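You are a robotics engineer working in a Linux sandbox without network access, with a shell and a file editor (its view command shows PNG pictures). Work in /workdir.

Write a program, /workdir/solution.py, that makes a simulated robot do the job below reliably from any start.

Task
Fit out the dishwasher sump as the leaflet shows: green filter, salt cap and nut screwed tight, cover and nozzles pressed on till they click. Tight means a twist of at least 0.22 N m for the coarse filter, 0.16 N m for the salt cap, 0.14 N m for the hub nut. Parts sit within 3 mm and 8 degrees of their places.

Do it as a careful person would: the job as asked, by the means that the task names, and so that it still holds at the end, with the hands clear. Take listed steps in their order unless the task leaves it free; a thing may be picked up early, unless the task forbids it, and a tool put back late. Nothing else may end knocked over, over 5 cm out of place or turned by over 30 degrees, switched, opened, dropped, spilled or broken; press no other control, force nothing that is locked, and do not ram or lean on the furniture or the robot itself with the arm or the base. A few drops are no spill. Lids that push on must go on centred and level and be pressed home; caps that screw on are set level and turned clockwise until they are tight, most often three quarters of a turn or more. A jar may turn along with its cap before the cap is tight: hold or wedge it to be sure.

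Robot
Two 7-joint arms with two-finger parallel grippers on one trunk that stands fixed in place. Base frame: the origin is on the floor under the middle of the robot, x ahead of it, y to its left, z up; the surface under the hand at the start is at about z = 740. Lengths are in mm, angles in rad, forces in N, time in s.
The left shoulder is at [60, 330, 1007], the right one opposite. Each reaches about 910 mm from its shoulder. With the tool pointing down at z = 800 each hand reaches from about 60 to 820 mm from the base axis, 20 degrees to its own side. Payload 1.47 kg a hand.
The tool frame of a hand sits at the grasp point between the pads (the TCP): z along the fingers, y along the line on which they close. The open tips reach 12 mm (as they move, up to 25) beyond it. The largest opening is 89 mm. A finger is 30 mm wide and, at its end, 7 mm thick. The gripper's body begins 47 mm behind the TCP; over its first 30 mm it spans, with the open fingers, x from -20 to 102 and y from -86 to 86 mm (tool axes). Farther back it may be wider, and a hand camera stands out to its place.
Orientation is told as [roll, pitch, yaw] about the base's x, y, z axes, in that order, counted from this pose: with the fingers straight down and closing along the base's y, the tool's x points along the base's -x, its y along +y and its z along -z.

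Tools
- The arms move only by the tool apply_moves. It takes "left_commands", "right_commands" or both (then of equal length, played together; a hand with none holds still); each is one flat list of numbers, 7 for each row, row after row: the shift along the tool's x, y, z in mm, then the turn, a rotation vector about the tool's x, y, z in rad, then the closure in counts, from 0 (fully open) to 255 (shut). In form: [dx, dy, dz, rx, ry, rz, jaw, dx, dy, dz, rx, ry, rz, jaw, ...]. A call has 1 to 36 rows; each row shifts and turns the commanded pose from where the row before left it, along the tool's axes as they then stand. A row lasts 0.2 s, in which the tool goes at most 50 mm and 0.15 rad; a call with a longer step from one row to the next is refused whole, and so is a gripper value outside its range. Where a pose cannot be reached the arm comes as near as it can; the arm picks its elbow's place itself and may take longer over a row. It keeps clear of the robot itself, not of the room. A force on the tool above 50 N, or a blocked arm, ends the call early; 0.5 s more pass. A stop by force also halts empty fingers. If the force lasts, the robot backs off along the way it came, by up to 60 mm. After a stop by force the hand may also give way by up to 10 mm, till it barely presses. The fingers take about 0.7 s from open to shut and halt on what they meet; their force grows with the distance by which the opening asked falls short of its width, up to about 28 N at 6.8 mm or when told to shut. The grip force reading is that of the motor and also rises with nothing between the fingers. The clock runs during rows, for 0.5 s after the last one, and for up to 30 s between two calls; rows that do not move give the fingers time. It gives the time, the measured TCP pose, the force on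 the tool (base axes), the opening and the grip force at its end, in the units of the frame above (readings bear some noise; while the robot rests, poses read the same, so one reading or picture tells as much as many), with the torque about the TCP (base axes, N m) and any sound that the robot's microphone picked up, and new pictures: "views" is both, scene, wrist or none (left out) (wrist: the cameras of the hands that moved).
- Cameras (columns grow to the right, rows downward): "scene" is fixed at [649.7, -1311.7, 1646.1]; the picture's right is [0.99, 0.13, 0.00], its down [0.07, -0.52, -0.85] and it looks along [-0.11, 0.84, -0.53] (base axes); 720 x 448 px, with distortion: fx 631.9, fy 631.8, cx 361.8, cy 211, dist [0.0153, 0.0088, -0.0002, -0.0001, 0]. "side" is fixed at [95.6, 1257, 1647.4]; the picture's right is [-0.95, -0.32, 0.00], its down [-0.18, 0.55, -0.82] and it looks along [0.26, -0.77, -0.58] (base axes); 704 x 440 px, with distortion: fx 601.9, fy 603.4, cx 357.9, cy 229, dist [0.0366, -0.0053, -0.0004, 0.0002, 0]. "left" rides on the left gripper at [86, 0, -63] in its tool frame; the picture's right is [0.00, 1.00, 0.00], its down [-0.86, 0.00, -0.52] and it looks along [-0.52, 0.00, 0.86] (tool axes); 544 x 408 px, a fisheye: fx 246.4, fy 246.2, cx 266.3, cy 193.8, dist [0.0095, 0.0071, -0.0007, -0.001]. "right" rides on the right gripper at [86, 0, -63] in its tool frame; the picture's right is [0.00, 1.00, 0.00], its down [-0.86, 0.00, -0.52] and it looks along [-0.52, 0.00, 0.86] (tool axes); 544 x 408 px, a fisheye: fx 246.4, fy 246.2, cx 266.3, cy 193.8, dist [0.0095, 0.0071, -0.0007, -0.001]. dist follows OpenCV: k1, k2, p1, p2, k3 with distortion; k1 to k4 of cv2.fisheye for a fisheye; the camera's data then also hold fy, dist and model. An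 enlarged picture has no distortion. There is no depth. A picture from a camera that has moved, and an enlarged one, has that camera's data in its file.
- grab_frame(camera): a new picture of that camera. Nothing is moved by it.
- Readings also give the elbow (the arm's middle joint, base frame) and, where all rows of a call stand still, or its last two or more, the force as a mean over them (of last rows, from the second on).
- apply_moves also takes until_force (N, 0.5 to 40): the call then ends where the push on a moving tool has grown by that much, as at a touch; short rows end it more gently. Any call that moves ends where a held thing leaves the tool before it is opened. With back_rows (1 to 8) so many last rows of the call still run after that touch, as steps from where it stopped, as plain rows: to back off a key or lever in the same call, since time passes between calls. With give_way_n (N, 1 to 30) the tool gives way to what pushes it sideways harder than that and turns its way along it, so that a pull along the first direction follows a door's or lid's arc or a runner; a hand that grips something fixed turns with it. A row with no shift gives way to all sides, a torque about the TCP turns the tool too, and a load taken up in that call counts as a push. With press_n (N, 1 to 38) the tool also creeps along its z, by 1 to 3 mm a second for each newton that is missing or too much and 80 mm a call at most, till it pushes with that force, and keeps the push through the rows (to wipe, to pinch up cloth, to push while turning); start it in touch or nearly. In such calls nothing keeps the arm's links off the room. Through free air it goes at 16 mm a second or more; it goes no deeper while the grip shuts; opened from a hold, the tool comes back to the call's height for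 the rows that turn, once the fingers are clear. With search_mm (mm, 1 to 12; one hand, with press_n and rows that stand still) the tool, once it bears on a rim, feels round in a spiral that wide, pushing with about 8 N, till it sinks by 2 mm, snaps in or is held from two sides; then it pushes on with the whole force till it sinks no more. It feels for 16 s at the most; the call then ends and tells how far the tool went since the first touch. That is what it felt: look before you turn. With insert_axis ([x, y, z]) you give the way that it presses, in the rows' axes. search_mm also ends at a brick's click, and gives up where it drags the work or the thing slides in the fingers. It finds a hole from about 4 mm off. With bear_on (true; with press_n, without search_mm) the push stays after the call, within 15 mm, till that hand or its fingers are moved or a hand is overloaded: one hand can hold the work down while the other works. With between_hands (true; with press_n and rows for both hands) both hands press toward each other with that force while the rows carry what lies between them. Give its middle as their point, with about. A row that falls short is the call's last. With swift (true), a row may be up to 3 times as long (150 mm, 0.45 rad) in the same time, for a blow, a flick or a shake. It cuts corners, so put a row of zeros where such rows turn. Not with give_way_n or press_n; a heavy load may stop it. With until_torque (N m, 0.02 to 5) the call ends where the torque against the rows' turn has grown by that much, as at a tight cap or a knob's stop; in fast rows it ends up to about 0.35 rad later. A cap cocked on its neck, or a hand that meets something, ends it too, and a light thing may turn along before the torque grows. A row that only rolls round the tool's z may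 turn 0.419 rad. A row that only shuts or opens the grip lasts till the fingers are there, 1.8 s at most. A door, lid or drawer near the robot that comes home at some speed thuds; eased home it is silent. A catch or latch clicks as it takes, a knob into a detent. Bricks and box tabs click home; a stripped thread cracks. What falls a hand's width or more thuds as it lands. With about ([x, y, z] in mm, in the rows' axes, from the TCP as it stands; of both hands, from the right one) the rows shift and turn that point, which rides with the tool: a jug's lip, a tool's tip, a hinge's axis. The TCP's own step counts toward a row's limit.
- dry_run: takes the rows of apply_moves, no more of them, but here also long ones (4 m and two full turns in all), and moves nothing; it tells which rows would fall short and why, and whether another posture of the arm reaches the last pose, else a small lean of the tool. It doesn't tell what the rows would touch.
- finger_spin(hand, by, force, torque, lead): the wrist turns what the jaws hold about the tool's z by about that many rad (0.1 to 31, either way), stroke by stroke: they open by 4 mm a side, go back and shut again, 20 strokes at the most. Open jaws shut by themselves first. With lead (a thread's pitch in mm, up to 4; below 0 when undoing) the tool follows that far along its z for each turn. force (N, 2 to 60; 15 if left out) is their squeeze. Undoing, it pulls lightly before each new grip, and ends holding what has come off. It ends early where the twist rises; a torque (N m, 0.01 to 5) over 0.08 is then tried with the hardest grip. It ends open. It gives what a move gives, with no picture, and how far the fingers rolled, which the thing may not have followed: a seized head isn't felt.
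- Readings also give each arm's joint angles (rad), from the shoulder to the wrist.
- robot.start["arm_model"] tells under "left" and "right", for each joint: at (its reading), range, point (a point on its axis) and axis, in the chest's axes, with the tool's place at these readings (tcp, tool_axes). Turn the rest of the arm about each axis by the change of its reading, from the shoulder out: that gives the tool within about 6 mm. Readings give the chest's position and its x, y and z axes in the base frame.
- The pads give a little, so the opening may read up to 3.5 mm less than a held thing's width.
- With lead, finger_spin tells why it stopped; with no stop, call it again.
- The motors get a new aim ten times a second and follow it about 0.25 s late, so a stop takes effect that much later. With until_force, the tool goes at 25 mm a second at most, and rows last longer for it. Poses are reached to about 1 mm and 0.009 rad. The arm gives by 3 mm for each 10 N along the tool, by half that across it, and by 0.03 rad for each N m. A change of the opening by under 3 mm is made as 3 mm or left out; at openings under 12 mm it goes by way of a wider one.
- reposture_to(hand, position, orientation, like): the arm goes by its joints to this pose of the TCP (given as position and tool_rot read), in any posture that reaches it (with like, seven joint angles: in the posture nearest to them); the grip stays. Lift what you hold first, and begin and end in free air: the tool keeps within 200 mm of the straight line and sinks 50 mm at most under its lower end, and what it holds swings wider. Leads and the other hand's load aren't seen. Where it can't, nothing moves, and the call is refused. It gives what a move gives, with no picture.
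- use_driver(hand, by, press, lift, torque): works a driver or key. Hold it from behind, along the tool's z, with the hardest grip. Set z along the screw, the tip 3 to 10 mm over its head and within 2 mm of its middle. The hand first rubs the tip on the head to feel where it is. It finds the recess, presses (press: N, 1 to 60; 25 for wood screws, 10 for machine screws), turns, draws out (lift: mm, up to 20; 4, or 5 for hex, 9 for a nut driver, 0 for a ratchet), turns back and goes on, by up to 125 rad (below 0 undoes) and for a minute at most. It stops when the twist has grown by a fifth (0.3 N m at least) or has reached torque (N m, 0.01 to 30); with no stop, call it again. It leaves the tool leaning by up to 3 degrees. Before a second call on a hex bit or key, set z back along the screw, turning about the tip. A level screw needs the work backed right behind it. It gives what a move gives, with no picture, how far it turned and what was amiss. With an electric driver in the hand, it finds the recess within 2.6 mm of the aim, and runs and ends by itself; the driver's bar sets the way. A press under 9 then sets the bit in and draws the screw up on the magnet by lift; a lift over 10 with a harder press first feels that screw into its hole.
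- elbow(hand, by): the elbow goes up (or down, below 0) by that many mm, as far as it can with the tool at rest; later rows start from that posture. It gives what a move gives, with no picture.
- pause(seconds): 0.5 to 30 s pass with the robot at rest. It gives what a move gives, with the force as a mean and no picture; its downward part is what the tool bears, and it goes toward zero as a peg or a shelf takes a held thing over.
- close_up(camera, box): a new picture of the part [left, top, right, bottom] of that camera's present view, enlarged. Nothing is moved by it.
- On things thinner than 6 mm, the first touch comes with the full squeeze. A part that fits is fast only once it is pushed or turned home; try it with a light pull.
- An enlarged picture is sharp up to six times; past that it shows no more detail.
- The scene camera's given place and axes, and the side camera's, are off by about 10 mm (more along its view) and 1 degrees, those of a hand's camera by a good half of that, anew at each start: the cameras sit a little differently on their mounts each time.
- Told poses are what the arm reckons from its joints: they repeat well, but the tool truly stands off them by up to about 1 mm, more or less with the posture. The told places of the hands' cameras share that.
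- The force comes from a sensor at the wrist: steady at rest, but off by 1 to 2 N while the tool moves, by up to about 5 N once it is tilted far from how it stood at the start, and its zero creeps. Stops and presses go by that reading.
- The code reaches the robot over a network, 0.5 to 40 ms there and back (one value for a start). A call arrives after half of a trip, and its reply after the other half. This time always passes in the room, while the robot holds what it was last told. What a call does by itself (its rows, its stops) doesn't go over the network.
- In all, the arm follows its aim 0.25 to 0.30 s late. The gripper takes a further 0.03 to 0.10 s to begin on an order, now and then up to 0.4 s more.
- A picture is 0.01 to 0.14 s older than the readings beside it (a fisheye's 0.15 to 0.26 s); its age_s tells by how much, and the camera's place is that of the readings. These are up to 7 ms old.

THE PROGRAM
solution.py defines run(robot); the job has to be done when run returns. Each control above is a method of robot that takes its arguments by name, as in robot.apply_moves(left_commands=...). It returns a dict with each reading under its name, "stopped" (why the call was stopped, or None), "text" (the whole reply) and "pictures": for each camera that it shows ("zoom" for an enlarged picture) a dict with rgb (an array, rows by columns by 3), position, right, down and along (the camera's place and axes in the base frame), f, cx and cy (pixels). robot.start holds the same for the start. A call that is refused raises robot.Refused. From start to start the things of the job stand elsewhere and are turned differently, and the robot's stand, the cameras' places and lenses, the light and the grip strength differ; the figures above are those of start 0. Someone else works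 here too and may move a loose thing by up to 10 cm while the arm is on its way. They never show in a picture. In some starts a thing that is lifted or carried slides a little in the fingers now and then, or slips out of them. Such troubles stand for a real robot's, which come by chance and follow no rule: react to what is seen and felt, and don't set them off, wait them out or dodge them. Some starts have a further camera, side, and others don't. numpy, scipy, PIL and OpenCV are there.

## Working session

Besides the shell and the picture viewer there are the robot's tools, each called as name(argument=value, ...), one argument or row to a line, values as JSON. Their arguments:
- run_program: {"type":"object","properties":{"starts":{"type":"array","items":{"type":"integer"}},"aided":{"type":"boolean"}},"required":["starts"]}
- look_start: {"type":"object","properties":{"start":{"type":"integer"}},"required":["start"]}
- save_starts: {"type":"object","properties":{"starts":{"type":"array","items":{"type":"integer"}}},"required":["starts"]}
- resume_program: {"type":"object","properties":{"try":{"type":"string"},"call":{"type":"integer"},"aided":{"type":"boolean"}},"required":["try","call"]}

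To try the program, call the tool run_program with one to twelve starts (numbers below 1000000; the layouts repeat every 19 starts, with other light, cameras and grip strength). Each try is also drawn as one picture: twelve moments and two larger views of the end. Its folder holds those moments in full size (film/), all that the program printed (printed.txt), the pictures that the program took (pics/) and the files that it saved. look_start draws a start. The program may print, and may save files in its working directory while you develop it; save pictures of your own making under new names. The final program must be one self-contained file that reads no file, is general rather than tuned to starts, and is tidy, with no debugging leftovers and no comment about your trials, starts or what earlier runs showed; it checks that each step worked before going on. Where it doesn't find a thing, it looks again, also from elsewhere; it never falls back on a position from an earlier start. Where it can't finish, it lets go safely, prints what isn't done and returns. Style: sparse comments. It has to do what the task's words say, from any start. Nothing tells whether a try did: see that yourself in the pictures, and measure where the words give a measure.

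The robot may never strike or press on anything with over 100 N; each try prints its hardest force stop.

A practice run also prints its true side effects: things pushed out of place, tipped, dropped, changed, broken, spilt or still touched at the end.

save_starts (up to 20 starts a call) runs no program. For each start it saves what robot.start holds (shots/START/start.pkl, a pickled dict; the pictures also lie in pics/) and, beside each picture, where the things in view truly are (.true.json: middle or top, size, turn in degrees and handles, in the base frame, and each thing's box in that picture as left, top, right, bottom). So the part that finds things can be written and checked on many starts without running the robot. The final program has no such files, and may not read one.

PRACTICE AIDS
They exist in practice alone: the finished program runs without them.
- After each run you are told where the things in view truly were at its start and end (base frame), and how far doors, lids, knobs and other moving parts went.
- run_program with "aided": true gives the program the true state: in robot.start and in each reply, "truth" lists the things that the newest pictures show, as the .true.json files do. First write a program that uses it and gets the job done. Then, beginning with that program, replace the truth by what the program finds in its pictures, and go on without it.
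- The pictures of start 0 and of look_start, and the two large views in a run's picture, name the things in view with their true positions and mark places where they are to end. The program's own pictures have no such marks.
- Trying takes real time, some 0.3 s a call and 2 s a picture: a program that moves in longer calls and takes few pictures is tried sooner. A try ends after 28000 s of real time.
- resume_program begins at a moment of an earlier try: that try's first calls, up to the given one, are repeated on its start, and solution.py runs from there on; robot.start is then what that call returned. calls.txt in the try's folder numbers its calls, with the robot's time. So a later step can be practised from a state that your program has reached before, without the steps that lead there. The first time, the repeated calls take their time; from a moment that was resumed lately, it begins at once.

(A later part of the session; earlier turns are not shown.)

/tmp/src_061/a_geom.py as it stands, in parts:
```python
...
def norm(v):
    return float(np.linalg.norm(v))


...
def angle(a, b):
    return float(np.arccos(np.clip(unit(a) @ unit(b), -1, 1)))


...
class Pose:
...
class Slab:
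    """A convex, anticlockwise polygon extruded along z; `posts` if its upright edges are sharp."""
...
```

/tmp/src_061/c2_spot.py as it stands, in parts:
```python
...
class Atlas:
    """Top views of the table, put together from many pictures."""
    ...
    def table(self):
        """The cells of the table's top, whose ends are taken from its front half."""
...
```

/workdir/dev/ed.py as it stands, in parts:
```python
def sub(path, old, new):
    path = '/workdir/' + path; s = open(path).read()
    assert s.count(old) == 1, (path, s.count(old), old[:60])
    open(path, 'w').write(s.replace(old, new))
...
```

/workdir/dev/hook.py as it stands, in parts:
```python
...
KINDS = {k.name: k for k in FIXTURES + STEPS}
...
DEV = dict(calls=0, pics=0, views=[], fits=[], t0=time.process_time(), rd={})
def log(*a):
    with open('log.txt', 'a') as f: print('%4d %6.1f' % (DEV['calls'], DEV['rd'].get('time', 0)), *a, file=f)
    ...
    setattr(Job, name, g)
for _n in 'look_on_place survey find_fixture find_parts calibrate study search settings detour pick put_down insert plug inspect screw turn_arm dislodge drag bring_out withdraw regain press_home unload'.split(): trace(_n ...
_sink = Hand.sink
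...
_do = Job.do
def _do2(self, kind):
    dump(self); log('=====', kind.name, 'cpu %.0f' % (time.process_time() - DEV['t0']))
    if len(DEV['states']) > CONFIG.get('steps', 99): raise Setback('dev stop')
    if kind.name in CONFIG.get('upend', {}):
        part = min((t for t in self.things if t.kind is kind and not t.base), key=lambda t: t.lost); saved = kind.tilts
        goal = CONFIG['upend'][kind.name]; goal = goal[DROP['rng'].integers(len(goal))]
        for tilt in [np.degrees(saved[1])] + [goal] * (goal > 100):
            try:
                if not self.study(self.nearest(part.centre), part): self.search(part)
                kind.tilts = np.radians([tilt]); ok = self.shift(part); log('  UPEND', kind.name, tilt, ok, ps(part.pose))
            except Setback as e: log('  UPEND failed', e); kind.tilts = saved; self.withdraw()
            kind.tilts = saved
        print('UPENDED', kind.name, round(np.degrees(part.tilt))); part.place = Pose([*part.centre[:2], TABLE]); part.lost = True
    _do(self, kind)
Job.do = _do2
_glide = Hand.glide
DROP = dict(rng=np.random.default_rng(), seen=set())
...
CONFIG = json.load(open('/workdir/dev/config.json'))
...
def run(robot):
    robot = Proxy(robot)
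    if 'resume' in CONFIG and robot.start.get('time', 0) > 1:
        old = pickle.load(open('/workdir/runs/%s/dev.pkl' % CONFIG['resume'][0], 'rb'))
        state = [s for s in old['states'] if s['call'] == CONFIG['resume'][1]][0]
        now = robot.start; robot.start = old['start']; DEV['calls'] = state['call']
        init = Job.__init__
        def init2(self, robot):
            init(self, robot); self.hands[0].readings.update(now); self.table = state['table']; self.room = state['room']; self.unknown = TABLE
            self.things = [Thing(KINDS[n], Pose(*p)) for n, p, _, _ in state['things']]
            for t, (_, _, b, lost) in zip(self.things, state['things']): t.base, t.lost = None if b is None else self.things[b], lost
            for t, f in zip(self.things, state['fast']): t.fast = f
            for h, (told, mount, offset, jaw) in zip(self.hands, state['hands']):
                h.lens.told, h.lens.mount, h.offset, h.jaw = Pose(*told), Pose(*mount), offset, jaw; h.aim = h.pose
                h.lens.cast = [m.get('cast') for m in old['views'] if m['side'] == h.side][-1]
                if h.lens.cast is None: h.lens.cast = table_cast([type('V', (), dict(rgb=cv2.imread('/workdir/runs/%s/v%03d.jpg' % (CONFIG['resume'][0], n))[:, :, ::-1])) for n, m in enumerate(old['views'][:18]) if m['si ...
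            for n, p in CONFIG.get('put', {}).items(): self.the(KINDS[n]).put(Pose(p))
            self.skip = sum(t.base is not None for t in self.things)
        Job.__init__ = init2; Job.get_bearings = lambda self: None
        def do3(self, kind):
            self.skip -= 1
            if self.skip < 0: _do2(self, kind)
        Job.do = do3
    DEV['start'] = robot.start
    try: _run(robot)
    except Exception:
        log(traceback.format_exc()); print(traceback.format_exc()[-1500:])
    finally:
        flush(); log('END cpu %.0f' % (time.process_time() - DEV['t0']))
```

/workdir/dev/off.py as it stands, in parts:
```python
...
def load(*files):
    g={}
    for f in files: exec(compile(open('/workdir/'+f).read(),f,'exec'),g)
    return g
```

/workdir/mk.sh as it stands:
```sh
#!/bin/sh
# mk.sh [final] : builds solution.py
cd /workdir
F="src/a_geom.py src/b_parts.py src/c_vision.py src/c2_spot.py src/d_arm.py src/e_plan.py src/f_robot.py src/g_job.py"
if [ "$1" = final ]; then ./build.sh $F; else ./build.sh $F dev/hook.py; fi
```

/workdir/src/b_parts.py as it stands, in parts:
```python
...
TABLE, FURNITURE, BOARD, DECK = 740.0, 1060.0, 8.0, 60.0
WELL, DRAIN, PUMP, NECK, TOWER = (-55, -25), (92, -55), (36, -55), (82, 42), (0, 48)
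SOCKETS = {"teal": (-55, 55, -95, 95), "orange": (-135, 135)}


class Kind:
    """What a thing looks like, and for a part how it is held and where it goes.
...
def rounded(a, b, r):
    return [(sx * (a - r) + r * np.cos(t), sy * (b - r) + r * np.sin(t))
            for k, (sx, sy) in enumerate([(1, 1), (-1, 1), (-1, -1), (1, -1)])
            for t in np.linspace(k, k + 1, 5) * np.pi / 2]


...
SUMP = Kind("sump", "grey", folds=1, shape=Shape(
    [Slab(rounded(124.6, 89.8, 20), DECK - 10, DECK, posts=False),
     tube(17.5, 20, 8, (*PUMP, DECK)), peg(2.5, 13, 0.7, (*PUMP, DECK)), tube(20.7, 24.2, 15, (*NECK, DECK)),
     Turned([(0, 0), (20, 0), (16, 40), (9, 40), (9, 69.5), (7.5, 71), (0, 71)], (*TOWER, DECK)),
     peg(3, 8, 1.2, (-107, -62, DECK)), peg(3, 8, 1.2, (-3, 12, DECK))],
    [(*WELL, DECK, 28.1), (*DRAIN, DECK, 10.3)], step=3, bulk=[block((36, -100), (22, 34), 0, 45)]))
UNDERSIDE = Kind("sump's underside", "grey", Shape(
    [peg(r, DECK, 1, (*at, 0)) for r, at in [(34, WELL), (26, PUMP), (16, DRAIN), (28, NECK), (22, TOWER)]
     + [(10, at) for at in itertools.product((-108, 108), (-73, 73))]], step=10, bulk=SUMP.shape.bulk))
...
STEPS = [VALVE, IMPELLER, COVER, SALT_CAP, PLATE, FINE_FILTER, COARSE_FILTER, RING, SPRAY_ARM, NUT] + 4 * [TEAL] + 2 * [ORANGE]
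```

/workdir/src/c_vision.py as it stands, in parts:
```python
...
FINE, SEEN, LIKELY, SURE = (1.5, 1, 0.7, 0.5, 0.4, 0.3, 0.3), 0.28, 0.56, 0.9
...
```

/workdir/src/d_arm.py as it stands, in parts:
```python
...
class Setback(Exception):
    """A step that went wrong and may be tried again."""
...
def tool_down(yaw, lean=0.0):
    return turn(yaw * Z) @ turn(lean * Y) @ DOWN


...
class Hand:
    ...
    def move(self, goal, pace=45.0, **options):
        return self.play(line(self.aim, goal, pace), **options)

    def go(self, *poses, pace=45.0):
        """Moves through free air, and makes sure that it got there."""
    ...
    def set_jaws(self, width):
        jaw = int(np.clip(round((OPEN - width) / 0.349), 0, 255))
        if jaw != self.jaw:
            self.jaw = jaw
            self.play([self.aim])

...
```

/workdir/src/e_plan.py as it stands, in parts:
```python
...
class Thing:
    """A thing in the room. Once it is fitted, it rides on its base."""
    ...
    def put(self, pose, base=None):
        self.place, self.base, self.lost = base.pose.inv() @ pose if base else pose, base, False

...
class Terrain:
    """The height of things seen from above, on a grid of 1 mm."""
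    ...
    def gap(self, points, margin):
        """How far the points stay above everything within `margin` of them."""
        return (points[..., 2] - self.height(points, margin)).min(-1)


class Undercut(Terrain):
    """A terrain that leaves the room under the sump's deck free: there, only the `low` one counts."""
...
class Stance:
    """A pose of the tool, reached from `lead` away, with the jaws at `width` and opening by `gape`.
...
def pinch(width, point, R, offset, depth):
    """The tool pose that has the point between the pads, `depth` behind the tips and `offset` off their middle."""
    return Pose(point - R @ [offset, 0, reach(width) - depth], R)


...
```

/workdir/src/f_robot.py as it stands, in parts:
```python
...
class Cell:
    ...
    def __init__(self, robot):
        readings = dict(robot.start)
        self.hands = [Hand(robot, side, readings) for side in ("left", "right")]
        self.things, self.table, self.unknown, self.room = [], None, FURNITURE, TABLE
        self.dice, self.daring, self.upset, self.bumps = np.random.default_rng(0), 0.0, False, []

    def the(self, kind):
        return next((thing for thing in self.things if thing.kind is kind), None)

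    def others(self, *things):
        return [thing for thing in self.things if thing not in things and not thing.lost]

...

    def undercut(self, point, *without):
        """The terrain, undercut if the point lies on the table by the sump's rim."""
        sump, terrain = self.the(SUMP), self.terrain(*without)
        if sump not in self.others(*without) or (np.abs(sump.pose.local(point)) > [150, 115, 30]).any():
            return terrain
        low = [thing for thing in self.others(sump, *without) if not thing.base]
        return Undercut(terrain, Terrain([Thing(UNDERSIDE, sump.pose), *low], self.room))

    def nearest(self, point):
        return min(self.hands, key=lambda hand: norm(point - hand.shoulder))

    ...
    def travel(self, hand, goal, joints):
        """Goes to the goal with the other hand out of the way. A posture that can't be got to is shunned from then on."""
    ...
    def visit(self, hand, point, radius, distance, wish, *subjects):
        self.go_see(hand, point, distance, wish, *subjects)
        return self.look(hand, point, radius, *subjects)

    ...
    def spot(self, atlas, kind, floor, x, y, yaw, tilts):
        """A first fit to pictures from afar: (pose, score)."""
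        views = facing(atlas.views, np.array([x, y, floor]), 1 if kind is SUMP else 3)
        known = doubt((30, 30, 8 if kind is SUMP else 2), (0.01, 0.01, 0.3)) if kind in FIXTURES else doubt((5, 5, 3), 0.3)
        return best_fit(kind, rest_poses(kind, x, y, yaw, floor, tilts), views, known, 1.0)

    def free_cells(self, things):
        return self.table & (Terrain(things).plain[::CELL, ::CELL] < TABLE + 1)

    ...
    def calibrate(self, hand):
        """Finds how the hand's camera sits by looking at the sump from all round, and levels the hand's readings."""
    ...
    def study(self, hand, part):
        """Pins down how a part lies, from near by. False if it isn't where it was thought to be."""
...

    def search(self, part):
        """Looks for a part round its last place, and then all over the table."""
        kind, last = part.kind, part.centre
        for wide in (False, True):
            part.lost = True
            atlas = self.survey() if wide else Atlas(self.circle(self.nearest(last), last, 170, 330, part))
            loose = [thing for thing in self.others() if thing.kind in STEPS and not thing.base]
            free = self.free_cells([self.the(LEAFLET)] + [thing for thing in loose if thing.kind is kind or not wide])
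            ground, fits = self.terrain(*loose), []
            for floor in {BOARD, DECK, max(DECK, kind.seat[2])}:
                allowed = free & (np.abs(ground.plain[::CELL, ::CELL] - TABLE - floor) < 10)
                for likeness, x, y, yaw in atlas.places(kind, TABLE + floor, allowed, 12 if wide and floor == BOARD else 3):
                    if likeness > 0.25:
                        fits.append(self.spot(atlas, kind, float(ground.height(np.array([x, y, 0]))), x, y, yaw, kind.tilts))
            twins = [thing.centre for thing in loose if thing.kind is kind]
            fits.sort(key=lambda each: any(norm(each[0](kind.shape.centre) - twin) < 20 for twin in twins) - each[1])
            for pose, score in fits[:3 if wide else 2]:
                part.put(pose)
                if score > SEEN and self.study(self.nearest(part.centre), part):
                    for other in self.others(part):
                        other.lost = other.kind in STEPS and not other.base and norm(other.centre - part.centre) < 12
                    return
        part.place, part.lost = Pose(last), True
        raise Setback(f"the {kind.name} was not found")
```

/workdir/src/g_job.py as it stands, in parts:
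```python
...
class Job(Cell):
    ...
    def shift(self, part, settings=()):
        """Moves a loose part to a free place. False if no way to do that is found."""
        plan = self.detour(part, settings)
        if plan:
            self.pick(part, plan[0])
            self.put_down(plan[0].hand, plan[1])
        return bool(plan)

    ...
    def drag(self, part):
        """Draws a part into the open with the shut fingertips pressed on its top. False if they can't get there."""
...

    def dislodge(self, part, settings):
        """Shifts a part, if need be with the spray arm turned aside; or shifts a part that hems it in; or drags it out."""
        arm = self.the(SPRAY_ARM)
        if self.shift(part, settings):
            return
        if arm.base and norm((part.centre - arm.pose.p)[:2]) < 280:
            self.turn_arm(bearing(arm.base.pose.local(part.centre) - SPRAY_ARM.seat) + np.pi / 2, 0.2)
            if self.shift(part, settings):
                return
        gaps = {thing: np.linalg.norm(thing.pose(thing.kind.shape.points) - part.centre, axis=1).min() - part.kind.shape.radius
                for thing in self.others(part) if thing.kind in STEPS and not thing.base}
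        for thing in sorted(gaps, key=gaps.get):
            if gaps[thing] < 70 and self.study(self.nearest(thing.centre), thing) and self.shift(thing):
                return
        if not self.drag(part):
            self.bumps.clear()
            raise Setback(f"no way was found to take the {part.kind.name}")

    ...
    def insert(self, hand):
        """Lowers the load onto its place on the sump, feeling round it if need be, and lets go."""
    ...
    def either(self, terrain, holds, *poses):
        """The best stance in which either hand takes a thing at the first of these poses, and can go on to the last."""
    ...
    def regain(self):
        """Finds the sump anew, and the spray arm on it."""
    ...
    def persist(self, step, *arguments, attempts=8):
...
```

```bash
cd /workdir && cat > /tmp/e1.py <<'EOF'
from ed import *
sub(B, 'WELL, DRAIN, PUMP, NECK, TOWER = (-55, -25), (92, -55), (36, -55), (82, 42), (0, 48)\n',
       'WELL, DRAIN, PUMP, NECK, TOWER = (-55, -25), (92, -55), (36, -55), (82, 42), (0, 48)\nRIM = np.array([124.6, 89.8])\n')
sub(B, 'Slab(rounded(124.6, 89.8, 20), DECK - 10', 'Slab(rounded(*RIM, 20), DECK - 10')
sub(F, '''        self.dice, self.daring, self.upset, self.bumps = np.random.default_rng(0), 0.0, False, []
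''', '''        self.dice, self.daring, self.upset, self.bumps, self.pushed = np.random.default_rng(0), 0.0, False, [], 0 * Z
''')
sub(F, '''    def undercut(self, point, *without):
        """The terrain, undercut if the point lies on the table by the sump's rim."""
        sump, terrain = self.the(SUMP), self.terrain(*without)
        if sump not in self.others(*without) or (np.abs(sump.pose.local(point)) > [150, 115, 30]).any():
            return terrain
        low = [thing for thing in self.others(sump, *without) if not thing.base]
        return Undercut(terrain, Terrain([Thing(UNDERSIDE, sump.pose), *low], self.room))
''', '''    def by_sump(self, point):
        """Whether the point lies on the table beside the sump's deck or under it."""
        return (np.abs(self.the(SUMP).pose.local(point)) < [*RIM + 25, 30]).all()

    def undercut(self, point, *without):
        """The terrain, undercut if the point is by the sump."""
        sump, terrain = self.the(SUMP), self.terrain(*without)
        if sump not in self.others(*without) or not self.by_sump(point):
            return terrain
        low = [thing for thing in self.others(sump, *without) if not thing.base]
        return Undercut(terrain, Terrain([Thing(UNDERSIDE, sump.pose), *low], self.room))
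''')
sub(F, '''    def search(self, part):
        """Looks for a part round its last place, and then all over the table."""
''', '''    def peer_under(self, part):
        """Looks in under the sump's deck from all round. True if the part shows there."""
        kind, sump, views = part.kind, self.the(SUMP), []
        for x, y in ((1, 0), (0.4, 1), (-0.4, 1), (-1, 0), (-0.4, -1), (0.4, -1)):
            point, inward = sump.pose([*(RIM - 20) * [x, y], 10]), sump.pose.R @ [-int(x), -y, -0.5]
            views.append(self.visit(self.nearest(point), point, 95, 230, lambda tool, ray: 8 * angle(ray, inward), part))
        atlas = Atlas(views)
        places = atlas.places(kind, TABLE, self.free_cells([Thing(UNDERSIDE, sump.pose)]) & ~self.free_cells([sump]), 3)
        pose, score = max((self.spot(atlas, kind, TABLE, *place[1:], kind.tilts) for place in places), key=lambda each: each[1])
        if score > LIKELY:
            part.put(pose)
        return score > LIKELY

    def search(self, part):
        """Looks for a part round its last place, then all over the table, and then under the sump."""
''')
sub(F, '''        part.place, part.lost = Pose(last), True
        raise Setback(f"the {kind.name} was not found")
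''', '''        part.place, part.lost = Pose(last), True
        if kind.shape.radius > 35 or not self.peer_under(part):
            raise Setback(f"the {kind.name} was not found")
''')
sub(G, '''    def dislodge(self, part, settings):
        """Shifts a part, if need be with the spray arm turned aside; or shifts a part that hems it in; or drags it out."""
''', '''    def push_off(self, part):
        """Pushes the sump off a part that lies by it, by less than 4 cm in all. False if there is no room for that."""
        sump = self.the(SUMP)
        local = sump.pose.local(part.centre)[:2]
        around = Terrain([thing for thing in self.others(sump, part) if not thing.base], self.room)
        for side, length in itertools.product(np.argsort(RIM - np.abs(local))[:1 + (np.abs(local) > RIM - 40).all()], (36, 24, 12)):
            inward = -np.sign(local[side]) * sump.pose.R[:, side]
            moved = sump.pose + length * inward
            if norm(self.pushed + length * inward) < 40 and min(around.gap(moved(kind.shape.points), 2) for kind in (SUMP, UNDERSIDE)) > -1:
                break
        else:
            return False
        holds = [Stance(pinch(0, (DECK - 11) * Z, tool_down(sump.pose.yaw + k * np.pi / 2), 0, 0), 0) for k in range(4)]
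        stance = self.either(self.terrain(), holds, Pose(sump.pose.p - (RIM[side] + 22) * inward))
        hand = stance.hand
        hand.set_jaws(0)
        self.travel(hand, stance.tool + stance.lead, stance.joints)
        if hand.move(stance.tool, 4, until_force=5) or not hand.move(stance.tool + 24 * inward, 2, until_force=3):
            raise Setback("the fingers did not find the sump's rim")
        start = hand.pose.p
        hand.move(hand.aim + length * inward, 3, until_force=20)
        self.pushed += hand.pose.p - start
        sump.put(sump.pose + (hand.pose.p - start) * [1, 1, 0])
        hand.go(hand.aim + -8 * inward, hand.aim + (stance.lead - 8 * inward), pace=10)
        self.regain()
        return True

    def dislodge(self, part, settings):
        """Shifts a part, if need be with the spray arm turned aside; or drags it out; or moves what hems it in."""
''')
sub(G, '''        if not self.drag(part):
            self.bumps.clear()
''', '''        if not self.drag(part) and not (self.by_sump(part.centre) and self.push_off(part)):
            self.bumps.clear()
''')
sub(H, "dislodge drag bring_out", "dislodge drag push_off peer_under bring_out")
sub(H, '''        now = robot.start; robot.start = old['start']; DEV['calls'] = state['call']
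''', '''        now = robot.start; robot.start = pickle.load(open(CONFIG['start'], 'rb')) if 'start' in CONFIG else old['start']; DEV['calls'] = state['call']
''')
sub(H, '''            self.skip = sum(t.base is not None for t in self.things)
''', '''            self.skip = sum(t.base is not None for t in self.things)
            if 'start' in CONFIG:
                for t in self.things: t.lost = t.lost or (t.kind in STEPS and not t.base)
                self.unknown = TABLE + 75
                for h in self.hands: self.calibrate(h)
                self.unknown = TABLE; self.regain()
''')
sub(H, '''    _do(self, kind)
Job.do = _do2
''', '''    if CONFIG.get('bury') and kind.name in CONFIG['bury'] and CONFIG['bury'][kind.name]:
        bury(self, kind, *CONFIG['bury'][kind.name].pop(0))
    _do(self, kind)
def bury(self, kind, x, y, push):
    sump = self.the(SUMP); part = min((t for t in self.things if t.kind is kind and not t.base), key=lambda t: t.lost)
    if part.lost or not self.study(self.nearest(part.centre), part): self.search(part)
    keep = Job.clearings
    Job.clearings = lambda *a: [sump.pose([x, y, 0])]
    ok = self.shift(part); Job.clearings = keep
    log('  BURY shift', ok, sump.pose.local(part.centre))
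    if not ok: return
    self.study(self.nearest(part.centre), part); place = part.place
    side = int(np.argmin(RIM - np.abs([x, y]))); ghost = np.zeros(3); ghost[side] = -np.sign([x, y][side]) * RIM[side]
    for _ in range(push):
        self.pushed = 0 * Z; part.put(Pose(sump.pose(ghost))); part.lost = True
        log('  BURY push', self.push_off(part))
    part.put(place); self.pushed = 0 * Z
    log('  BURIED', sump.pose.local(part.centre)); print('BURIED', kind.name, sump.pose.local(part.centre).round())
    part.put(place + np.array([-60., 40, 0])); part.lost = True
    for t in self.things:
        if t.kind is kind and t is not part and not t.base: t.kind = Kind('hidden', t.kind.colour, t.kind.shape); KINDS['hidden'] = t.kind; DROP['hid'] = t
    try: self.persist(self.fit_part, part)
    finally:
        if 'hid' in DROP: DROP.pop('hid').kind = kind
    raise Setback('bury test over')
Job.do = _do2
''')
EOF
./py /tmp/e1.py; ./mk.sh; python3 - <<'EOF'
import pickle,sys
sys.path.insert(0,'/workdir/dev')
d=pickle.load(open('/workdir/runs/066_start192/dev.pkl','rb'))
print([s['call'] for s in d['states']])
s=pickle.load(open('/workdir/shots/211/start.pkl','rb')); print(s.keys())
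EOF
grep -n "def angle" -A3 src/a_geom.py; cat src/c_vision.py | sed -n 1,110p; ./py - <<'EOF'
from st import *
print([(k.name,round(k.shape.radius,1)) for k in STEPS])
EOF
```

```text
2332 solution.py
[109, 265, 332, 399, 504, 595, 666, 758, 828, 926, 1038, 1157, 1251, 1324, 1391, 1476]
dict_keys(['stopped', 'text', 'time', 'left_position', 'left_tool_rot', 'left_ft_force', 'left_torque', 'left_gripper_width', 'left_grip_force', 'left_joint angles', 'left_elbow', 'right_position', 'right_tool_rot', 'right_ft_force', 'right_torque', 'right_gripper_width', 'right_grip_force', 'right_joint angles', 'right_elbow', 'chest position', 'chest axes', 'pictures', 'arm_model'])
36:def angle(a, b):
37-    return float(np.arccos(np.clip(unit(a) @ unit(b), -1, 1)))
38-
39-


# ---------------------------------------------------------------- fitting shapes to pictures

# ln(green / red), ln(green / blue) and their spread
COLOURS = {"red": (-0.9, 0.3, 0.22), "orange": (-0.5, 0.65, 0.14), "yellow": (-0.11, 0.68, 0.12),
           "wood": (-0.1, 0.29, 0.1), "grey": (-0.03, 0.07, 0.065), "mint": (0.125, 0.165, 0.06),
           "green": (0.43, 0.22, 0.12), "teal": (0.75, 0.05, 0.14), "blue": (0.45, -0.35, 0.16)}

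# search widths of a fine fit in mm; the agreement of a thing that is seen; the scores of a likely and of a sure find
FINE, SEEN, LIKELY, SURE = (1.5, 1, 0.7, 0.5, 0.4, 0.3, 0.3), 0.28, 0.56, 0.9


def chroma(rgb):
    tones = np.log(cv2.GaussianBlur(rgb.astype(np.float32), (0, 0), 1.0) + 8)
    return tones[..., 1:2] - tones[..., ::2]


def table_cast(views):
    """The colour cast of these pictures, going by the table: the greenest wide area."""
    tones = np.concatenate([chroma(view.rgb)[::6, ::6].reshape(-1, 2) for view in views])
    low, high = np.percentile(tones[:, 0], [70, 90])
    return np.median(tones[(tones[:, 0] >= low) & (tones[:, 0] <= high)], 0) - COLOURS["mint"][:2]


def deck_cast(views, sump):
    """The colour cast of these pictures, going by a bare patch of the sump's deck."""
    points = sump(list(itertools.product(range(-100, -30, 6), range(30, 70, 6), [DECK])))
    tones = [chroma(view.rgb)[view.cells(points[view.shows(points)])] for view in views]
    return np.median(np.concatenate(tones), 0) - (-0.015, 0.04)


def colour_shares(rgb, cast):
    """How surely (0 to 255) each pixel has each colour. Dull is grey that is not washed out to white."""
    a, b = np.moveaxis(chroma(rgb) - np.float32(cast), -1, 0)
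    odds = {name: (1 + ((a - p) ** 2 + (b - q) ** 2) / (2 * s) ** 2) ** -4 for name, (p, q, s) in COLOURS.items()}
    total = sum(odds.values())
    odds["dull"] = odds["grey"] * np.interp(rgb.max(2), [232, 248], [1, 0])
    return {name: (255 * odd / total + 0.5).astype(np.uint8) for name, odd in odds.items()}


class View:
    """An enlarged hand-camera picture; `blinds` are the (shape, pose) of things that may stand in its way."""

    def __init__(self, picture, tool, lens, blinds):
        self.tool, self.lens, self.blinds = tool, lens, blinds
        self.f, self.centre = picture["f"], np.array([picture["cx"], picture["cy"]])
        self.rgb = np.ascontiguousarray(picture["rgb"])
        self.size = np.array(self.rgb.shape[1::-1])

    @property
    def camera(self):
        return self.tool @ self.lens.mount

    def shares(self):
        return colour_shares(self.rgb, self.lens.cast)

    def project(self, points):
        q = self.camera.local(points)
        return self.f * q[..., :2] / np.maximum(q[..., 2:], 1.0) + self.centre

    def cells(self, points):
        return tuple(np.rint(self.project(points)).astype(int).T[::-1])

    def rays(self, pixels):
        q = (np.asarray(pixels, float) - self.centre) / self.f
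        return unit(np.concatenate([q, np.ones_like(q[..., :1])], -1) @ self.camera.R.T)

    def at_height(self, pixels, z):
        rays, eye = self.rays(pixels), self.camera.p
        return eye + rays * (z - eye[2]) / np.minimum(rays[..., 2:], -1e-3)

    def shows(self, points):
        pixels = self.project(points)
        seen = (pixels > 4).all(1) & (pixels < self.size - 5).all(1)
        for shape, pose in self.blinds:
            if seen.any():
                seen[seen] = ~shape.hides(pose.local(points[seen]), pose.local(self.camera.p))
        return seen

    def edges(self, shape, pose):
        points, tangents = shape.edges(pose.local(self.camera.p))
        seen = self.shows(pose(points))
        return points[seen], tangents[seen]

    def screen(self, kind, pose):
        """Points on a screen through a thing, from its middle; which lie in its outline; how surely each has its colour."""
        centre, eye = pose(kind.shape.centre), self.camera.p
        span = np.linspace(-1, 1, 22) * (kind.shape.radius + 4)
        points = centre + np.array(list(itertools.product(span, span, [0]))) @ swing(Z, centre - eye).T
        points = points[self.shows(points)]
        inside = np.isfinite(kind.shape.first_hit(pose.local(eye), unit(points - eye) @ pose.R))
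        share = self.shares[kind.colour][self.cells(points)] / 255
        return points - centre, inside, share

    def overlap(self, kind, pose):
        """How well the kind's outline covers the pixels of its colour round about, from 0 to 1."""
        points, inside, share = self.screen(kind, pose)
        return float(share @ inside / (np.maximum(share, inside).sum() + 1)) if len(points) >= 30 else 0.0

    @functools.lru_cache(12)
    def tones(self, stride):
        return cv2.GaussianBlur(16 * np.sqrt(self.rgb.astype(np.float32) + 8), (0, 0), 0.75 * stride)

    def sample(self, pixels, stride):
        return cv2.remap(self.tones(stride), pixels.astype(np.float32), None, cv2.INTER_LINEAR, borderMode=cv2.BORDER_REPLICATE)

    def match(self, points, tangents, spread):
        """For each edge point: the way to the likeliest edge in the picture, in mm, and how sure that is."""
[('check valve', 16.4), ('impeller', 18.9), ('pump cover', 26.5), ('salt cap', 29.9), ('sieve plate', 75.3), ('fine filter', 40.7), ('coarse filter', 38.6), ('bearing ring', 16.1), ('spray arm', 149.6), ('hub nut', 16.3), ('teal nozzle', 12.5), ('teal nozzle', 12.5), ('teal nozzle', 12.5), ('teal nozzle', 12.5), ('orange nozzle', 12.5), ('orange nozzle', 12.5)]
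```

```bash
cd /workdir && tail -3 runs/071_start211/calls.txt && echo '{"resume":["066_start192",1391],"start":"/workdir/shots/211/start.pkl"}' > dev/config.json && ./mk.sh
```

```text
1476 2182.1 s close_up
1477 2185.2 s reposture_to
1478 2187.8 s reposture_to
2332 solution.py
```

resume_program(
  try="071_start211",
  call=1478,
)

```text
start 211: the program ran to its end; ended at 2875 s after 496 calls; force stops 0; side effects: none; picture: runs/073_start211/film.png
truly, at the start (base frame, mm): dishwasher sump middle [502.0, 75.0, 805.0], turned -95.0 degrees; pump impeller middle [325.0, 299.0, 754.0], turned 98.0 degrees; check valve middle [519.0, 244.0, 751.0], turned -120.0 degrees; sieve plate middle [656.0, 440.0, 761.0], turned -40.0 degrees; fine filter middle [437.0, 527.0, 778.0], turned 109.0 degrees; bearing ring middle [527.0, -281.0, 757.0], turned -92.0 degrees; spare spray arm middle [585.0, -438.0, 753.0], turned 169.0 degrees; pump cover middle [655.0, 287.0, 760.0], turned -167.0 degrees; coarse filter middle [483.0, 396.0, 778.0], turned -93.0 degrees; salt cap middle [357.0, 437.0, 757.0], turned -37.0 degrees; hub nut middle [346.0, 25.0, 748.0], turned 36.0 degrees; orange nozzle middle [577.0, -104.0, 749.0], turned -76.0 degrees; teal nozzle middle [319.0, -375.0, 749.0], turned 102.0 degrees; teal nozzle middle [505.0, -209.0, 757.0], turned -102.0 degrees; teal nozzle middle [595.0, -304.0, 757.0], turned -7.0 degrees; teal nozzle middle [585.0, -221.0, 757.0], turned -125.0 degrees
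truly, at the end (base frame, mm): dishwasher sump middle [504.0, 101.0, 805.0], turned -95.0 degrees; pump impeller middle [458.0, 69.0, 810.0], turned 57.0 degrees; check valve middle [452.0, 14.0, 804.0], turned -147.0 degrees; sieve plate middle [495.0, 157.0, 809.0], turned -95.0 degrees; fine filter middle [496.0, 157.0, 784.0], turned 59.0 degrees; bearing ring middle [563.0, 96.0, 842.0], turned -103.0 degrees; spare spray arm middle [563.0, 95.0, 853.0], turned 84.0 degrees; pump cover middle [457.0, 69.0, 813.0], turned 160.0 degrees; coarse filter middle [496.0, 157.0, 804.0], turned -96.0 degrees; salt cap middle [550.0, 15.0, 809.0], turned 65.0 degrees; hub nut middle [563.0, 96.0, 870.0], turned -123.0 degrees; orange nozzle middle [550.0, -39.0, 863.0], turned 154.0 degrees; teal nozzle middle [554.0, 1.0, 863.0], turned 105.0 degrees; teal nozzle middle [569.0, 150.0, 863.0], turned 165.0 degrees; teal nozzle middle [573.0, 190.0, 863.0], turned 153.0 degrees; teal nozzle middle [558.0, 41.0, 863.0], turned -133.0 degrees
```

```bash
cd /workdir && grep -vE "^ *[0-9]+ +[0-9.]+ +\. " runs/073_start211/log.txt | grep -vE "fit#.*(sight_arm|calibrate)" | cut -c1-170 | sed -n 1,110p; awk '/> push_off/{f=1} /< push_off/{f=0} f' runs/073_start211/log.txt | cut -c1-200
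```

```text
1391    0.0 > calibrate left
1411 2215.2 > calibrate right
1432 2247.2 > regain 
1441 2262.9     fit#4 regain sump v [12, 13] score 0.47 [513.8   73.75 739.81] tilt 0.1>109 yaw -94.3 moved [-0.11  0.07 -0.19] [-0.07 -0.02  0.89]
1441 2262.9 ===== orange nozzle cpu 7
1441 2262.9 > look_on_place orange nozzle
1441 2262.9 > settings  orange nozzle
1441 2262.9 < settings  cpu 0.5
1441 2262.9 > search orange nozzle
1450 2277.8     fit#7 spot orange nozzle v [14] score 0.86 [449.74 -51.09 748.57] tilt 35.9>148 yaw 68.0 moved [0.31 0.37 8.5 ] [ 26.21 -88.99  82.79]
1450 2277.8     fit#8 spot orange nozzle v [15] score 0.66 [ 386.83 -291.33  748.42] tilt 76.7>82 yaw 66.4 moved [  2.25 -12.72  -6.04] [  6.48 -13.65  81.5 ]
1450 2277.8     fit#9 spot orange nozzle v [14, 15] score 0.27 [ 436.65 -209.7   757.39] tilt 21.6>112 yaw 172.8 moved [-4.86  6.05 10.63] [103.02  10.43 122.08]
1450 2277.8 > study right orange nozzle
1458 2292.1     fit#10 pin_down orange nozzle v [16, 17] score 0.41 [435.75 -45.99 748.94] tilt 83.3>5 yaw 24.2 moved [ 2.32  2.61 -7.27] [-23.29  83.2  -76.77]
1458 2292.1     fit#11 pin_down orange nozzle v [16, 17] score 0.48 [453.9  -40.89 743.27] tilt 31.2>-107 yaw -49.0 moved [ 7.97  1.27 -4.81] [  70.57   23.7  -117.05]
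1458 2292.1     fit#12 pin_down orange nozzle v [16, 17] score 0.72 [446.1  -37.29 747.27] tilt 86.0>-33 yaw -36.3 moved [10.97  4.32 -9.45] [   2.53   96.99 -108.3 ]
1458 2292.1 < study False cpu 2.2
1458 2292.1 > study right orange nozzle
1464 2300.5     fit#13 pin_down orange nozzle v [18, 19] score 0.24 [ 379.36 -277.58  744.71] tilt 56.9>-12 yaw 35.7 moved [ 0.14  1.29 -0.23] [ 39.96   2.97 -76.81]
1464 2300.5     fit#14 pin_down orange nozzle v [18, 19] score 0.22 [ 381.24 -272.27  746.15] tilt 61.0>-37 yaw -36.2 moved [0.64 2.6  0.54] [  11.76  -15.5  -117.27]
1464 2300.5     fit#15 pin_down orange nozzle v [18, 19] score 0.23 [ 379.27 -277.8   745.1 ] tilt 58.5>-10 yaw -4.3 moved [ 0.26  1.27 -0.11] [ 17.55 -12.09 -88.94]
1464 2300.5     fit#16 pin_down orange nozzle v [18, 19] score 0.23 [ 393.03 -275.84  765.97] tilt 169.1>-75 yaw -179.8 moved [-0.23 -0.44 -1.82] [-8.2  86.88 -8.22]
1464 2300.5     fit#17 pin_down orange nozzle v [18, 19] score 0.24 [ 379.   -278.27  744.04] tilt 55.7>-8 yaw 43.2 moved [-0.39 -0.11 -0.49] [ 3.42 -1.74  5.99]
1464 2300.5 < study False cpu 2.7
1464 2300.5 > survey 
1525 2373.0 < survey  cpu 4.7
1525 2373.0     fit#18 spot orange nozzle v [25, 24, 21] score 1.16 [430.17 344.   758.74] tilt 88.5>-150 yaw -64.5 moved [0.68 0.45 2.02] [   4.1   -22.63 -148.05]
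1525 2373.0     fit#19 spot orange nozzle v [25, 24] score 0.89 [402.73 337.32 749.63] tilt 77.6>-0 yaw -41.7 moved [ 3.48  1.27 -5.  ] [-10.76 -12.37  -1.45]
1525 2373.0     fit#20 spot orange nozzle v [34, 33, 35] score 0.07 [ 396.19 -278.73  748.03] tilt 13.2>170 yaw -12.2 moved [ 1.73 -2.3   1.75] [ -10.52 -102.78   -9.08]
1525 2373.0     fit#21 spot orange nozzle v [36, 35, 27] score 0.43 [457.14 -47.38 757.45] tilt 175.7>139 yaw -86.8 moved [ 0.52  1.14 -2.51] [-68.04  67.84  75.37]
1525 2373.0     fit#22 spot orange nozzle v [36, 35, 34] score 0.15 [ 445.96 -193.73  768.73] tilt 152.2>103 yaw 89.5 moved [0.83 1.27 2.01] [ 85.15  93.98 -57.91]
1525 2373.0     fit#23 spot orange nozzle v [35, 34, 36] score 0.09 [ 394.62 -189.1   763.69] tilt 159.6>97 yaw 177.3 moved [ 0.12  0.7  -3.61] [18.55 92.16 13.31]
1525 2373.0     fit#24 spot orange nozzle v [34, 33, 36] score 0.11 [ 435.96 -224.01  750.91] tilt 88.8>-44 yaw -4.1 moved [ 1.83  0.32 -5.86] [  0.49  -1.5  -44.25]
1525 2373.0     fit#25 spot orange nozzle v [34, 35, 33] score 0.10 [ 392.46 -233.5   763.57] tilt 167.5>100 yaw 179.9 moved [ 0.04  0.84 -4.16] [ 9.97 91.78  9.42]
1525 2373.0     fit#26 spot orange nozzle v [34, 33, 36] score 0.11 [ 439.61 -271.42  745.74] tilt 22.7>-81 yaw -90.4 moved [ 0.31  0.39 -1.1 ] [-54.08 -50.2  -75.56]
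1525 2373.0 > study left orange nozzle
1533 2392.3     fit#27 pin_down orange nozzle v [38, 39] score 1.14 [429.96 345.08 757.79] tilt 90.0>-150 yaw -59.6 moved [-0.2   1.06 -1.22] [-22.21 -14.64   0.45]
1533 2392.3     fit#28 settle orange nozzle v [38, 39] score 0.78 [429.96 345.09 757.77] tilt 90.0>-150 yaw -59.6 moved [0.   0.   0.79] [-0.02  0.02  0.03]
1533 2392.3 < study True cpu 0.7
1533 2392.3 < search None cpu 19.6
1533 2392.3 > settings  orange nozzle
1533 2392.3 < settings  cpu 0.6
1533 2392.3 > pick orange nozzle <left cost 0.4 [406.42 331.26 775.92] tilt 4.0>-150 yaw 30.4 w 18+12 q [ 0.   -0.01 -0.    2.75 -0.1   0.35 -2.51]>
1540 2402.6     fit#29 pick orange nozzle v [40] score 0.80 [429.78 344.8  757.37] tilt 89.9>-150 yaw -60.1 moved [-0.21 -0.23 -0.39] [-0.05  0.07 -0.37]
1544 2406.1     fit#30 check_grip orange nozzle v [41] score 0.79 [429.5  344.65 794.77] tilt 89.6>-149 yaw -59.6 moved [ 0.13 -0.43  1.74] [-0.19  0.33  0.91]
1544 2406.1 > plug left
1550 2412.7     fit#31 check_grip orange nozzle v [42] score 0.79 [484.28 237.75 881.07] tilt 0.1>131 yaw -55.1 moved [ 0.07 -0.14 -0.21] [-0.   -0.12  0.  ]
1554 2415.3     fit#33 plug socket v [43, 44] score 0.96 [474.65 174.79 852.89] tilt 1.6>57 yaw -54.3 moved [0.31 2.41 2.8 ] [-0. -0.  0.]
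1566 2424.7     sink 2.5 N: at -6.2 felt [0.1 0.1 3.6] 
1583 2438.0     sink 8 N: at +1.9 felt [0.1 0.2 9.5] 
1584 2438.8     sink 18 N: at -1.7 felt [ 0.5 -1.1  7.6] CLICK
1589 2443.3 > inspect orange nozzle 2.7
1596 2450.6 ===== orange nozzle cpu 29
1596 2450.6 > look_on_place orange nozzle
1596 2450.6 > settings  orange nozzle
1596 2450.6 < settings  cpu 0.3
1596 2450.6 > search orange nozzle
1604 2461.7     fit#37 spot orange nozzle v [46, 47] score 0.42 [ 384.13 -281.65  751.37] tilt 71.7>35 yaw 22.3 moved [ 0.74  0.28 -2.18] [  1.76 -18.85  33.62]
1604 2461.7     fit#38 spot orange nozzle v [46, 47] score 0.36 [ 433.44 -282.06  749.98] tilt 64.1>35 yaw 38.2 moved [ 1.5   1.68 -2.21] [  9.14 -24.69  35.1 ]
1604 2461.7     fit#39 spot orange nozzle v [46, 47] score 0.23 [ 385.31 -230.39  743.84] tilt 42.7>12 yaw -39.0 moved [ 2.62 -0.85 -5.07] [-34.69 -48.79  -6.53]
1604 2461.7 > study right orange nozzle
1610 2470.5     fit#40 pin_down orange nozzle v [48, 49] score 0.19 [ 386.38 -287.33  752.45] tilt 89.5>64 yaw 36.6 moved [-1.46 -1.76 -2.28] [-11.18  14.55  29.35]
1610 2470.5     fit#41 pin_down orange nozzle v [48, 49] score 0.16 [ 383.65 -285.27  751.34] tilt 85.5>49 yaw 64.3 moved [-1.93 -1.24 -2.61] [-5.43 13.61 15.61]
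1610 2470.5     fit#42 pin_down orange nozzle v [48, 49] score 0.16 [ 383.65 -285.27  751.34] tilt 85.5>49 yaw 64.3 moved [-1.93 -1.24 -2.61] [-5.43 13.61 15.61]
1610 2470.5     fit#43 pin_down orange nozzle v [48, 49] score 0.21 [ 390.05 -268.43  746.58] tilt 57.6>-61 yaw -71.5 moved [ 0.03 -0.45 -4.52] [-22.31 -26.35 -60.65]
1610 2470.5     fit#44 pin_down orange nozzle v [48, 49] score 0.20 [ 388.86 -267.42  747.36] tilt 64.9>-59 yaw -116.9 moved [-0.67  0.53 -0.46] [ -5.91  24.75 -12.08]
1610 2470.5 < study False cpu 2.6
1610 2470.5 > study right orange nozzle
1616 2479.1     fit#45 pin_down orange nozzle v [50, 51] score 0.19 [ 431.99 -275.71  754.17] tilt 89.9>-12 yaw 67.6 moved [ 1.24 -1.7  -0.61] [ -6.22  25.85 -46.91]
1616 2479.1     fit#46 pin_down orange nozzle v [50, 51] score 0.18 [ 430.73 -283.85  751.49] tilt 83.5>35 yaw 47.0 moved [-1.78 -1.32 -2.04] [-10.93  15.99  -0.73]
1616 2479.1     fit#47 pin_down orange nozzle v [50, 51] score 0.24 [ 436.42 -289.29  751.87] tilt 89.1>63 yaw 62.6 moved [-0.16 -3.13 -2.74] [-19.91  15.48  27.25]
1616 2479.1     fit#48 pin_down orange nozzle v [50, 51] score 0.25 [ 442.23 -277.85  765.9 ] tilt 170.4>-22 yaw -179.7 moved [-0.38 -0.77 -1.94] [-2.75 81.05 -2.69]
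1616 2479.1     fit#49 pin_down orange nozzle v [50, 51] score 0.28 [ 444.14 -280.43  763.86] tilt 167.2>121 yaw 12.0 moved [-1.03  0.2  -1.92] [   5.58   13.32 -168.69]
1616 2479.1 < study False cpu 2.8
1616 2479.1 > survey 
1678 2554.6 < survey  cpu 4.6
1678 2554.6     fit#50 spot orange nozzle v [66, 65] score 0.09 [ 397.39 -278.72  749.76] tilt 16.0>180 yaw 3.0 moved [2.37 1.29 3.34] [   1.91 -105.95    2.71]
1678 2554.6     fit#51 spot orange nozzle v [68, 67, 59] score 0.44 [457.   -46.71 759.89] tilt 176.7>165 yaw -90.1 moved [ 0.39  1.44 -0.08] [-67.08  71.01  72.  ]
1678 2554.6     fit#52 spot orange nozzle v [68, 67, 66] score 0.15 [ 440.36 -198.41  751.62] tilt 59.5>69 yaw 31.1 moved [-0.26  0.44  0.22] [ -0.32 -38.71  60.83]
1678 2554.6     fit#53 spot orange nozzle v [67, 66, 68] score 0.09 [ 396.1  -187.93  758.71] tilt 164.5>-178 yaw 179.9 moved [-0.85 -0.03 -8.88] [ -0.39 105.49  -0.48]
1678 2554.6     fit#54 spot orange nozzle v [66, 65, 68] score 0.11 [ 445.6  -236.41  765.31] tilt 158.0>154 yaw -180.0 moved [-0.1  -0.58 -1.88] [  9.12 109.58   6.45]
1678 2554.6     fit#55 spot orange nozzle v [66, 67, 65] score 0.10 [ 392.46 -235.12  769.06] tilt 170.2>58 yaw 150.4 moved [ 1.45 -1.53  1.23] [ 30.27  84.65 -15.58]
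1678 2554.6     fit#56 spot orange nozzle v [66, 65, 68] score 0.08 [ 433.76 -276.75  753.55] tilt 37.1>-25 yaw -35.2 moved [-0.21 -1.54  5.32] [-19.04 -50.37 -26.8 ]
1678 2554.6     fit#57 spot orange nozzle v [59, 57, 56] score 0.55 [462.15 181.61 801.87] tilt 35.3>31 yaw 17.3 moved [-0.4  -1.09  0.24] [  4.51 -55.73  23.25]
1678 2554.6     fit#58 spot orange nozzle v [59, 57, 58] score 0.41 [462.61 190.15 821.8 ] tilt 162.2>-143 yaw -180.0 moved [1.89 0.14 0.73] [ -9.63 104.17  -7.39]
1678 2554.6 > study left orange nozzle
1689 2580.3     fit#59 pin_down orange nozzle v [70, 71] score 0.00 [468.33 181.98 802.05] tilt 27.0>89 yaw 24.0 moved [0.86 2.06 1.02] [ -6.23 -26.    13.05]
1689 2580.3     fit#60 pin_down orange nozzle v [70, 71] score 0.00 [468.33 181.98 802.05] tilt 27.0>89 yaw 24.0 moved [0.86 2.06 1.02] [ -6.23 -26.    13.05]
1689 2580.3     fit#61 pin_down orange nozzle v [70, 71] score 0.00 [468.33 181.98 802.05] tilt 27.0>89 yaw 24.0 moved [0.86 2.06 1.02] [ -6.23 -26.    13.05]
1689 2580.3     fit#62 pin_down orange nozzle v [70, 71] score 0.00 [454.47 187.26 808.99] tilt 78.3>-0 yaw 65.8 moved [-0.05  2.81  0.62] [ 24.49 -11.6    2.31]
1689 2580.3     fit#63 pin_down orange nozzle v [70, 71] score 0.00 [468.33 181.98 802.05] tilt 27.0>89 yaw 24.0 moved [0.86 2.06 1.02] [ -6.23 -26.    13.05]
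1689 2580.3 < study False cpu 4.6
1689 2580.3 > study right orange nozzle
1699 2605.9     fit#64 pin_down orange nozzle v [72, 73] score 0.78 [453.94 -49.38 760.1 ] tilt 152.0>58 yaw -87.8 moved [0.25 1.58 1.47] [ 23.12 -17.57  -1.73]
1699 2605.9     fit#65 pin_down orange nozzle v [72, 73] score 0.98 [457.92 -43.69 762.2 ] tilt 177.7>-168 yaw 154.4 moved [1.09 2.79 2.31] [  -6.35   -0.21 -115.4 ]
1699 2605.9     fit#66 settle orange nozzle v [72, 73] score 0.65 [457.7  -43.71 762.22] tilt 179.7>-174 yaw 154.7 moved [0.16 0.07 0.22] [-0.03  0.29  0.25]
1699 2605.9 < study True cpu 2.0
1699 2605.9 < search None cpu 25.4
1699 2605.9 > settings  orange nozzle
1699 2605.9 < settings  cpu 0.4
1699 2605.9 > dislodge orange nozzle 
1699 2605.9 > detour orange nozzle 
1699 2605.9 < detour None cpu 5.6
1699 2605.9 > turn_arm 0.9056312521077585 0.2
1699 2605.9 > regain 
1709 2630.5     fit#67 regain sump v [74, 75] score 0.47 [513.9   73.87 739.64] tilt 0.0>105 yaw -94.3 moved [ 0.1   0.16 -0.17] [-0.02 -0.01  0.03]
1709 2630.5 > detour orange nozzle 
1709 2630.5 < detour None cpu 5.8
1709 2630.5 > drag orange nozzle
1709 2630.5 < drag False cpu 0.2
1709 2630.5 > push_off orange nozzle
1710 2639.2       . l apply 1  [ 517.6  -25.  1019.2] F [ 0.2 -0.9 -0.8] Tz 0.01 w 0.0 
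1711 2640.4       . l repos 0  [503.5 -72.5 868.1] F [ 0.1 -1.  -1.1] Tz 0.0 w 0.0 
1712 2641.4       . l apply 2  [502.9 -72.8 843.9] F [ 0.4 -1.  -0.2] Tz 0.01 w 0.0 
1713 2643.6       . l apply 8 {'until_force': 5} [502.4 -72.3 812.2] F [ 0.3 -1.1 -0.6] Tz 0.02 w 0.0 
1714 2645.6       . l apply 12 {'until_force': 3} [503.5 -63.2 812.8] F [ 0.1 -1.9 -1. ] Tz 0.01 w 0.0 stopped in row 7 (left hand): the force on the tool changed by as much as was asked; the commande
1715 2648.6       . l apply 12 {'until_force': 20} [502.7 -37.1 813.9] F [ -1.6 -12.9  -0.8] Tz 0.02 w 0.0 
1716 2649.9       . l apply 4  [506.  -35.5 841.9] F [ 0.2 -1.4 -0.8] Tz 0.01 w 0.0 
1717 2650.9       . l apply 2  [501.8 -45.  844.5] F [ 0.2 -1.2 -0.7] Tz 0.01 w 0.0 
1717 2650.9 > regain 
1718 2652.3       . l apply 1  [501.7 -44.9 844.4] F [ 0.4 -1.2 -0.7] Tz 0.01 w 88.8 
1719 2653.9       . l repos 0  [ 521.4    1.6 1019.7] F [ 0.2 -1.2 -0.8] Tz 0.02 w 88.8 
1722 2658.0       . l repos 0  [ 594.4  156.1 1019.7] F [ 0.1 -1.  -0.8] Tz 0.01 w 88.8 
1724 2659.1     fit#70 regain sump v [76, 77] score 0.37 [515.47  99.83 739.75] tilt 0.1>96 yaw -95.2 moved [2.34 0.08 0.11] [-0.13 -0.02 -0.89]
1724 2659.1     fit#71 sight_arm spray arm v [76, 77] score 0.39 [562.97  95.2  844.74] tilt 0.6>46 yaw -50.6 moved [-0.25 -0.25 -0.01] [-0.45  0.45  1.53]
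1724 2659.1     fit#72 sight_arm spray arm v [76, 77] score 0.38 [562.82  95.15 844.7 ] tilt 0.9>45 yaw -50.5 moved [-0.36 -0.27 -0.05] [-0.63  0.62 -1.86]
```

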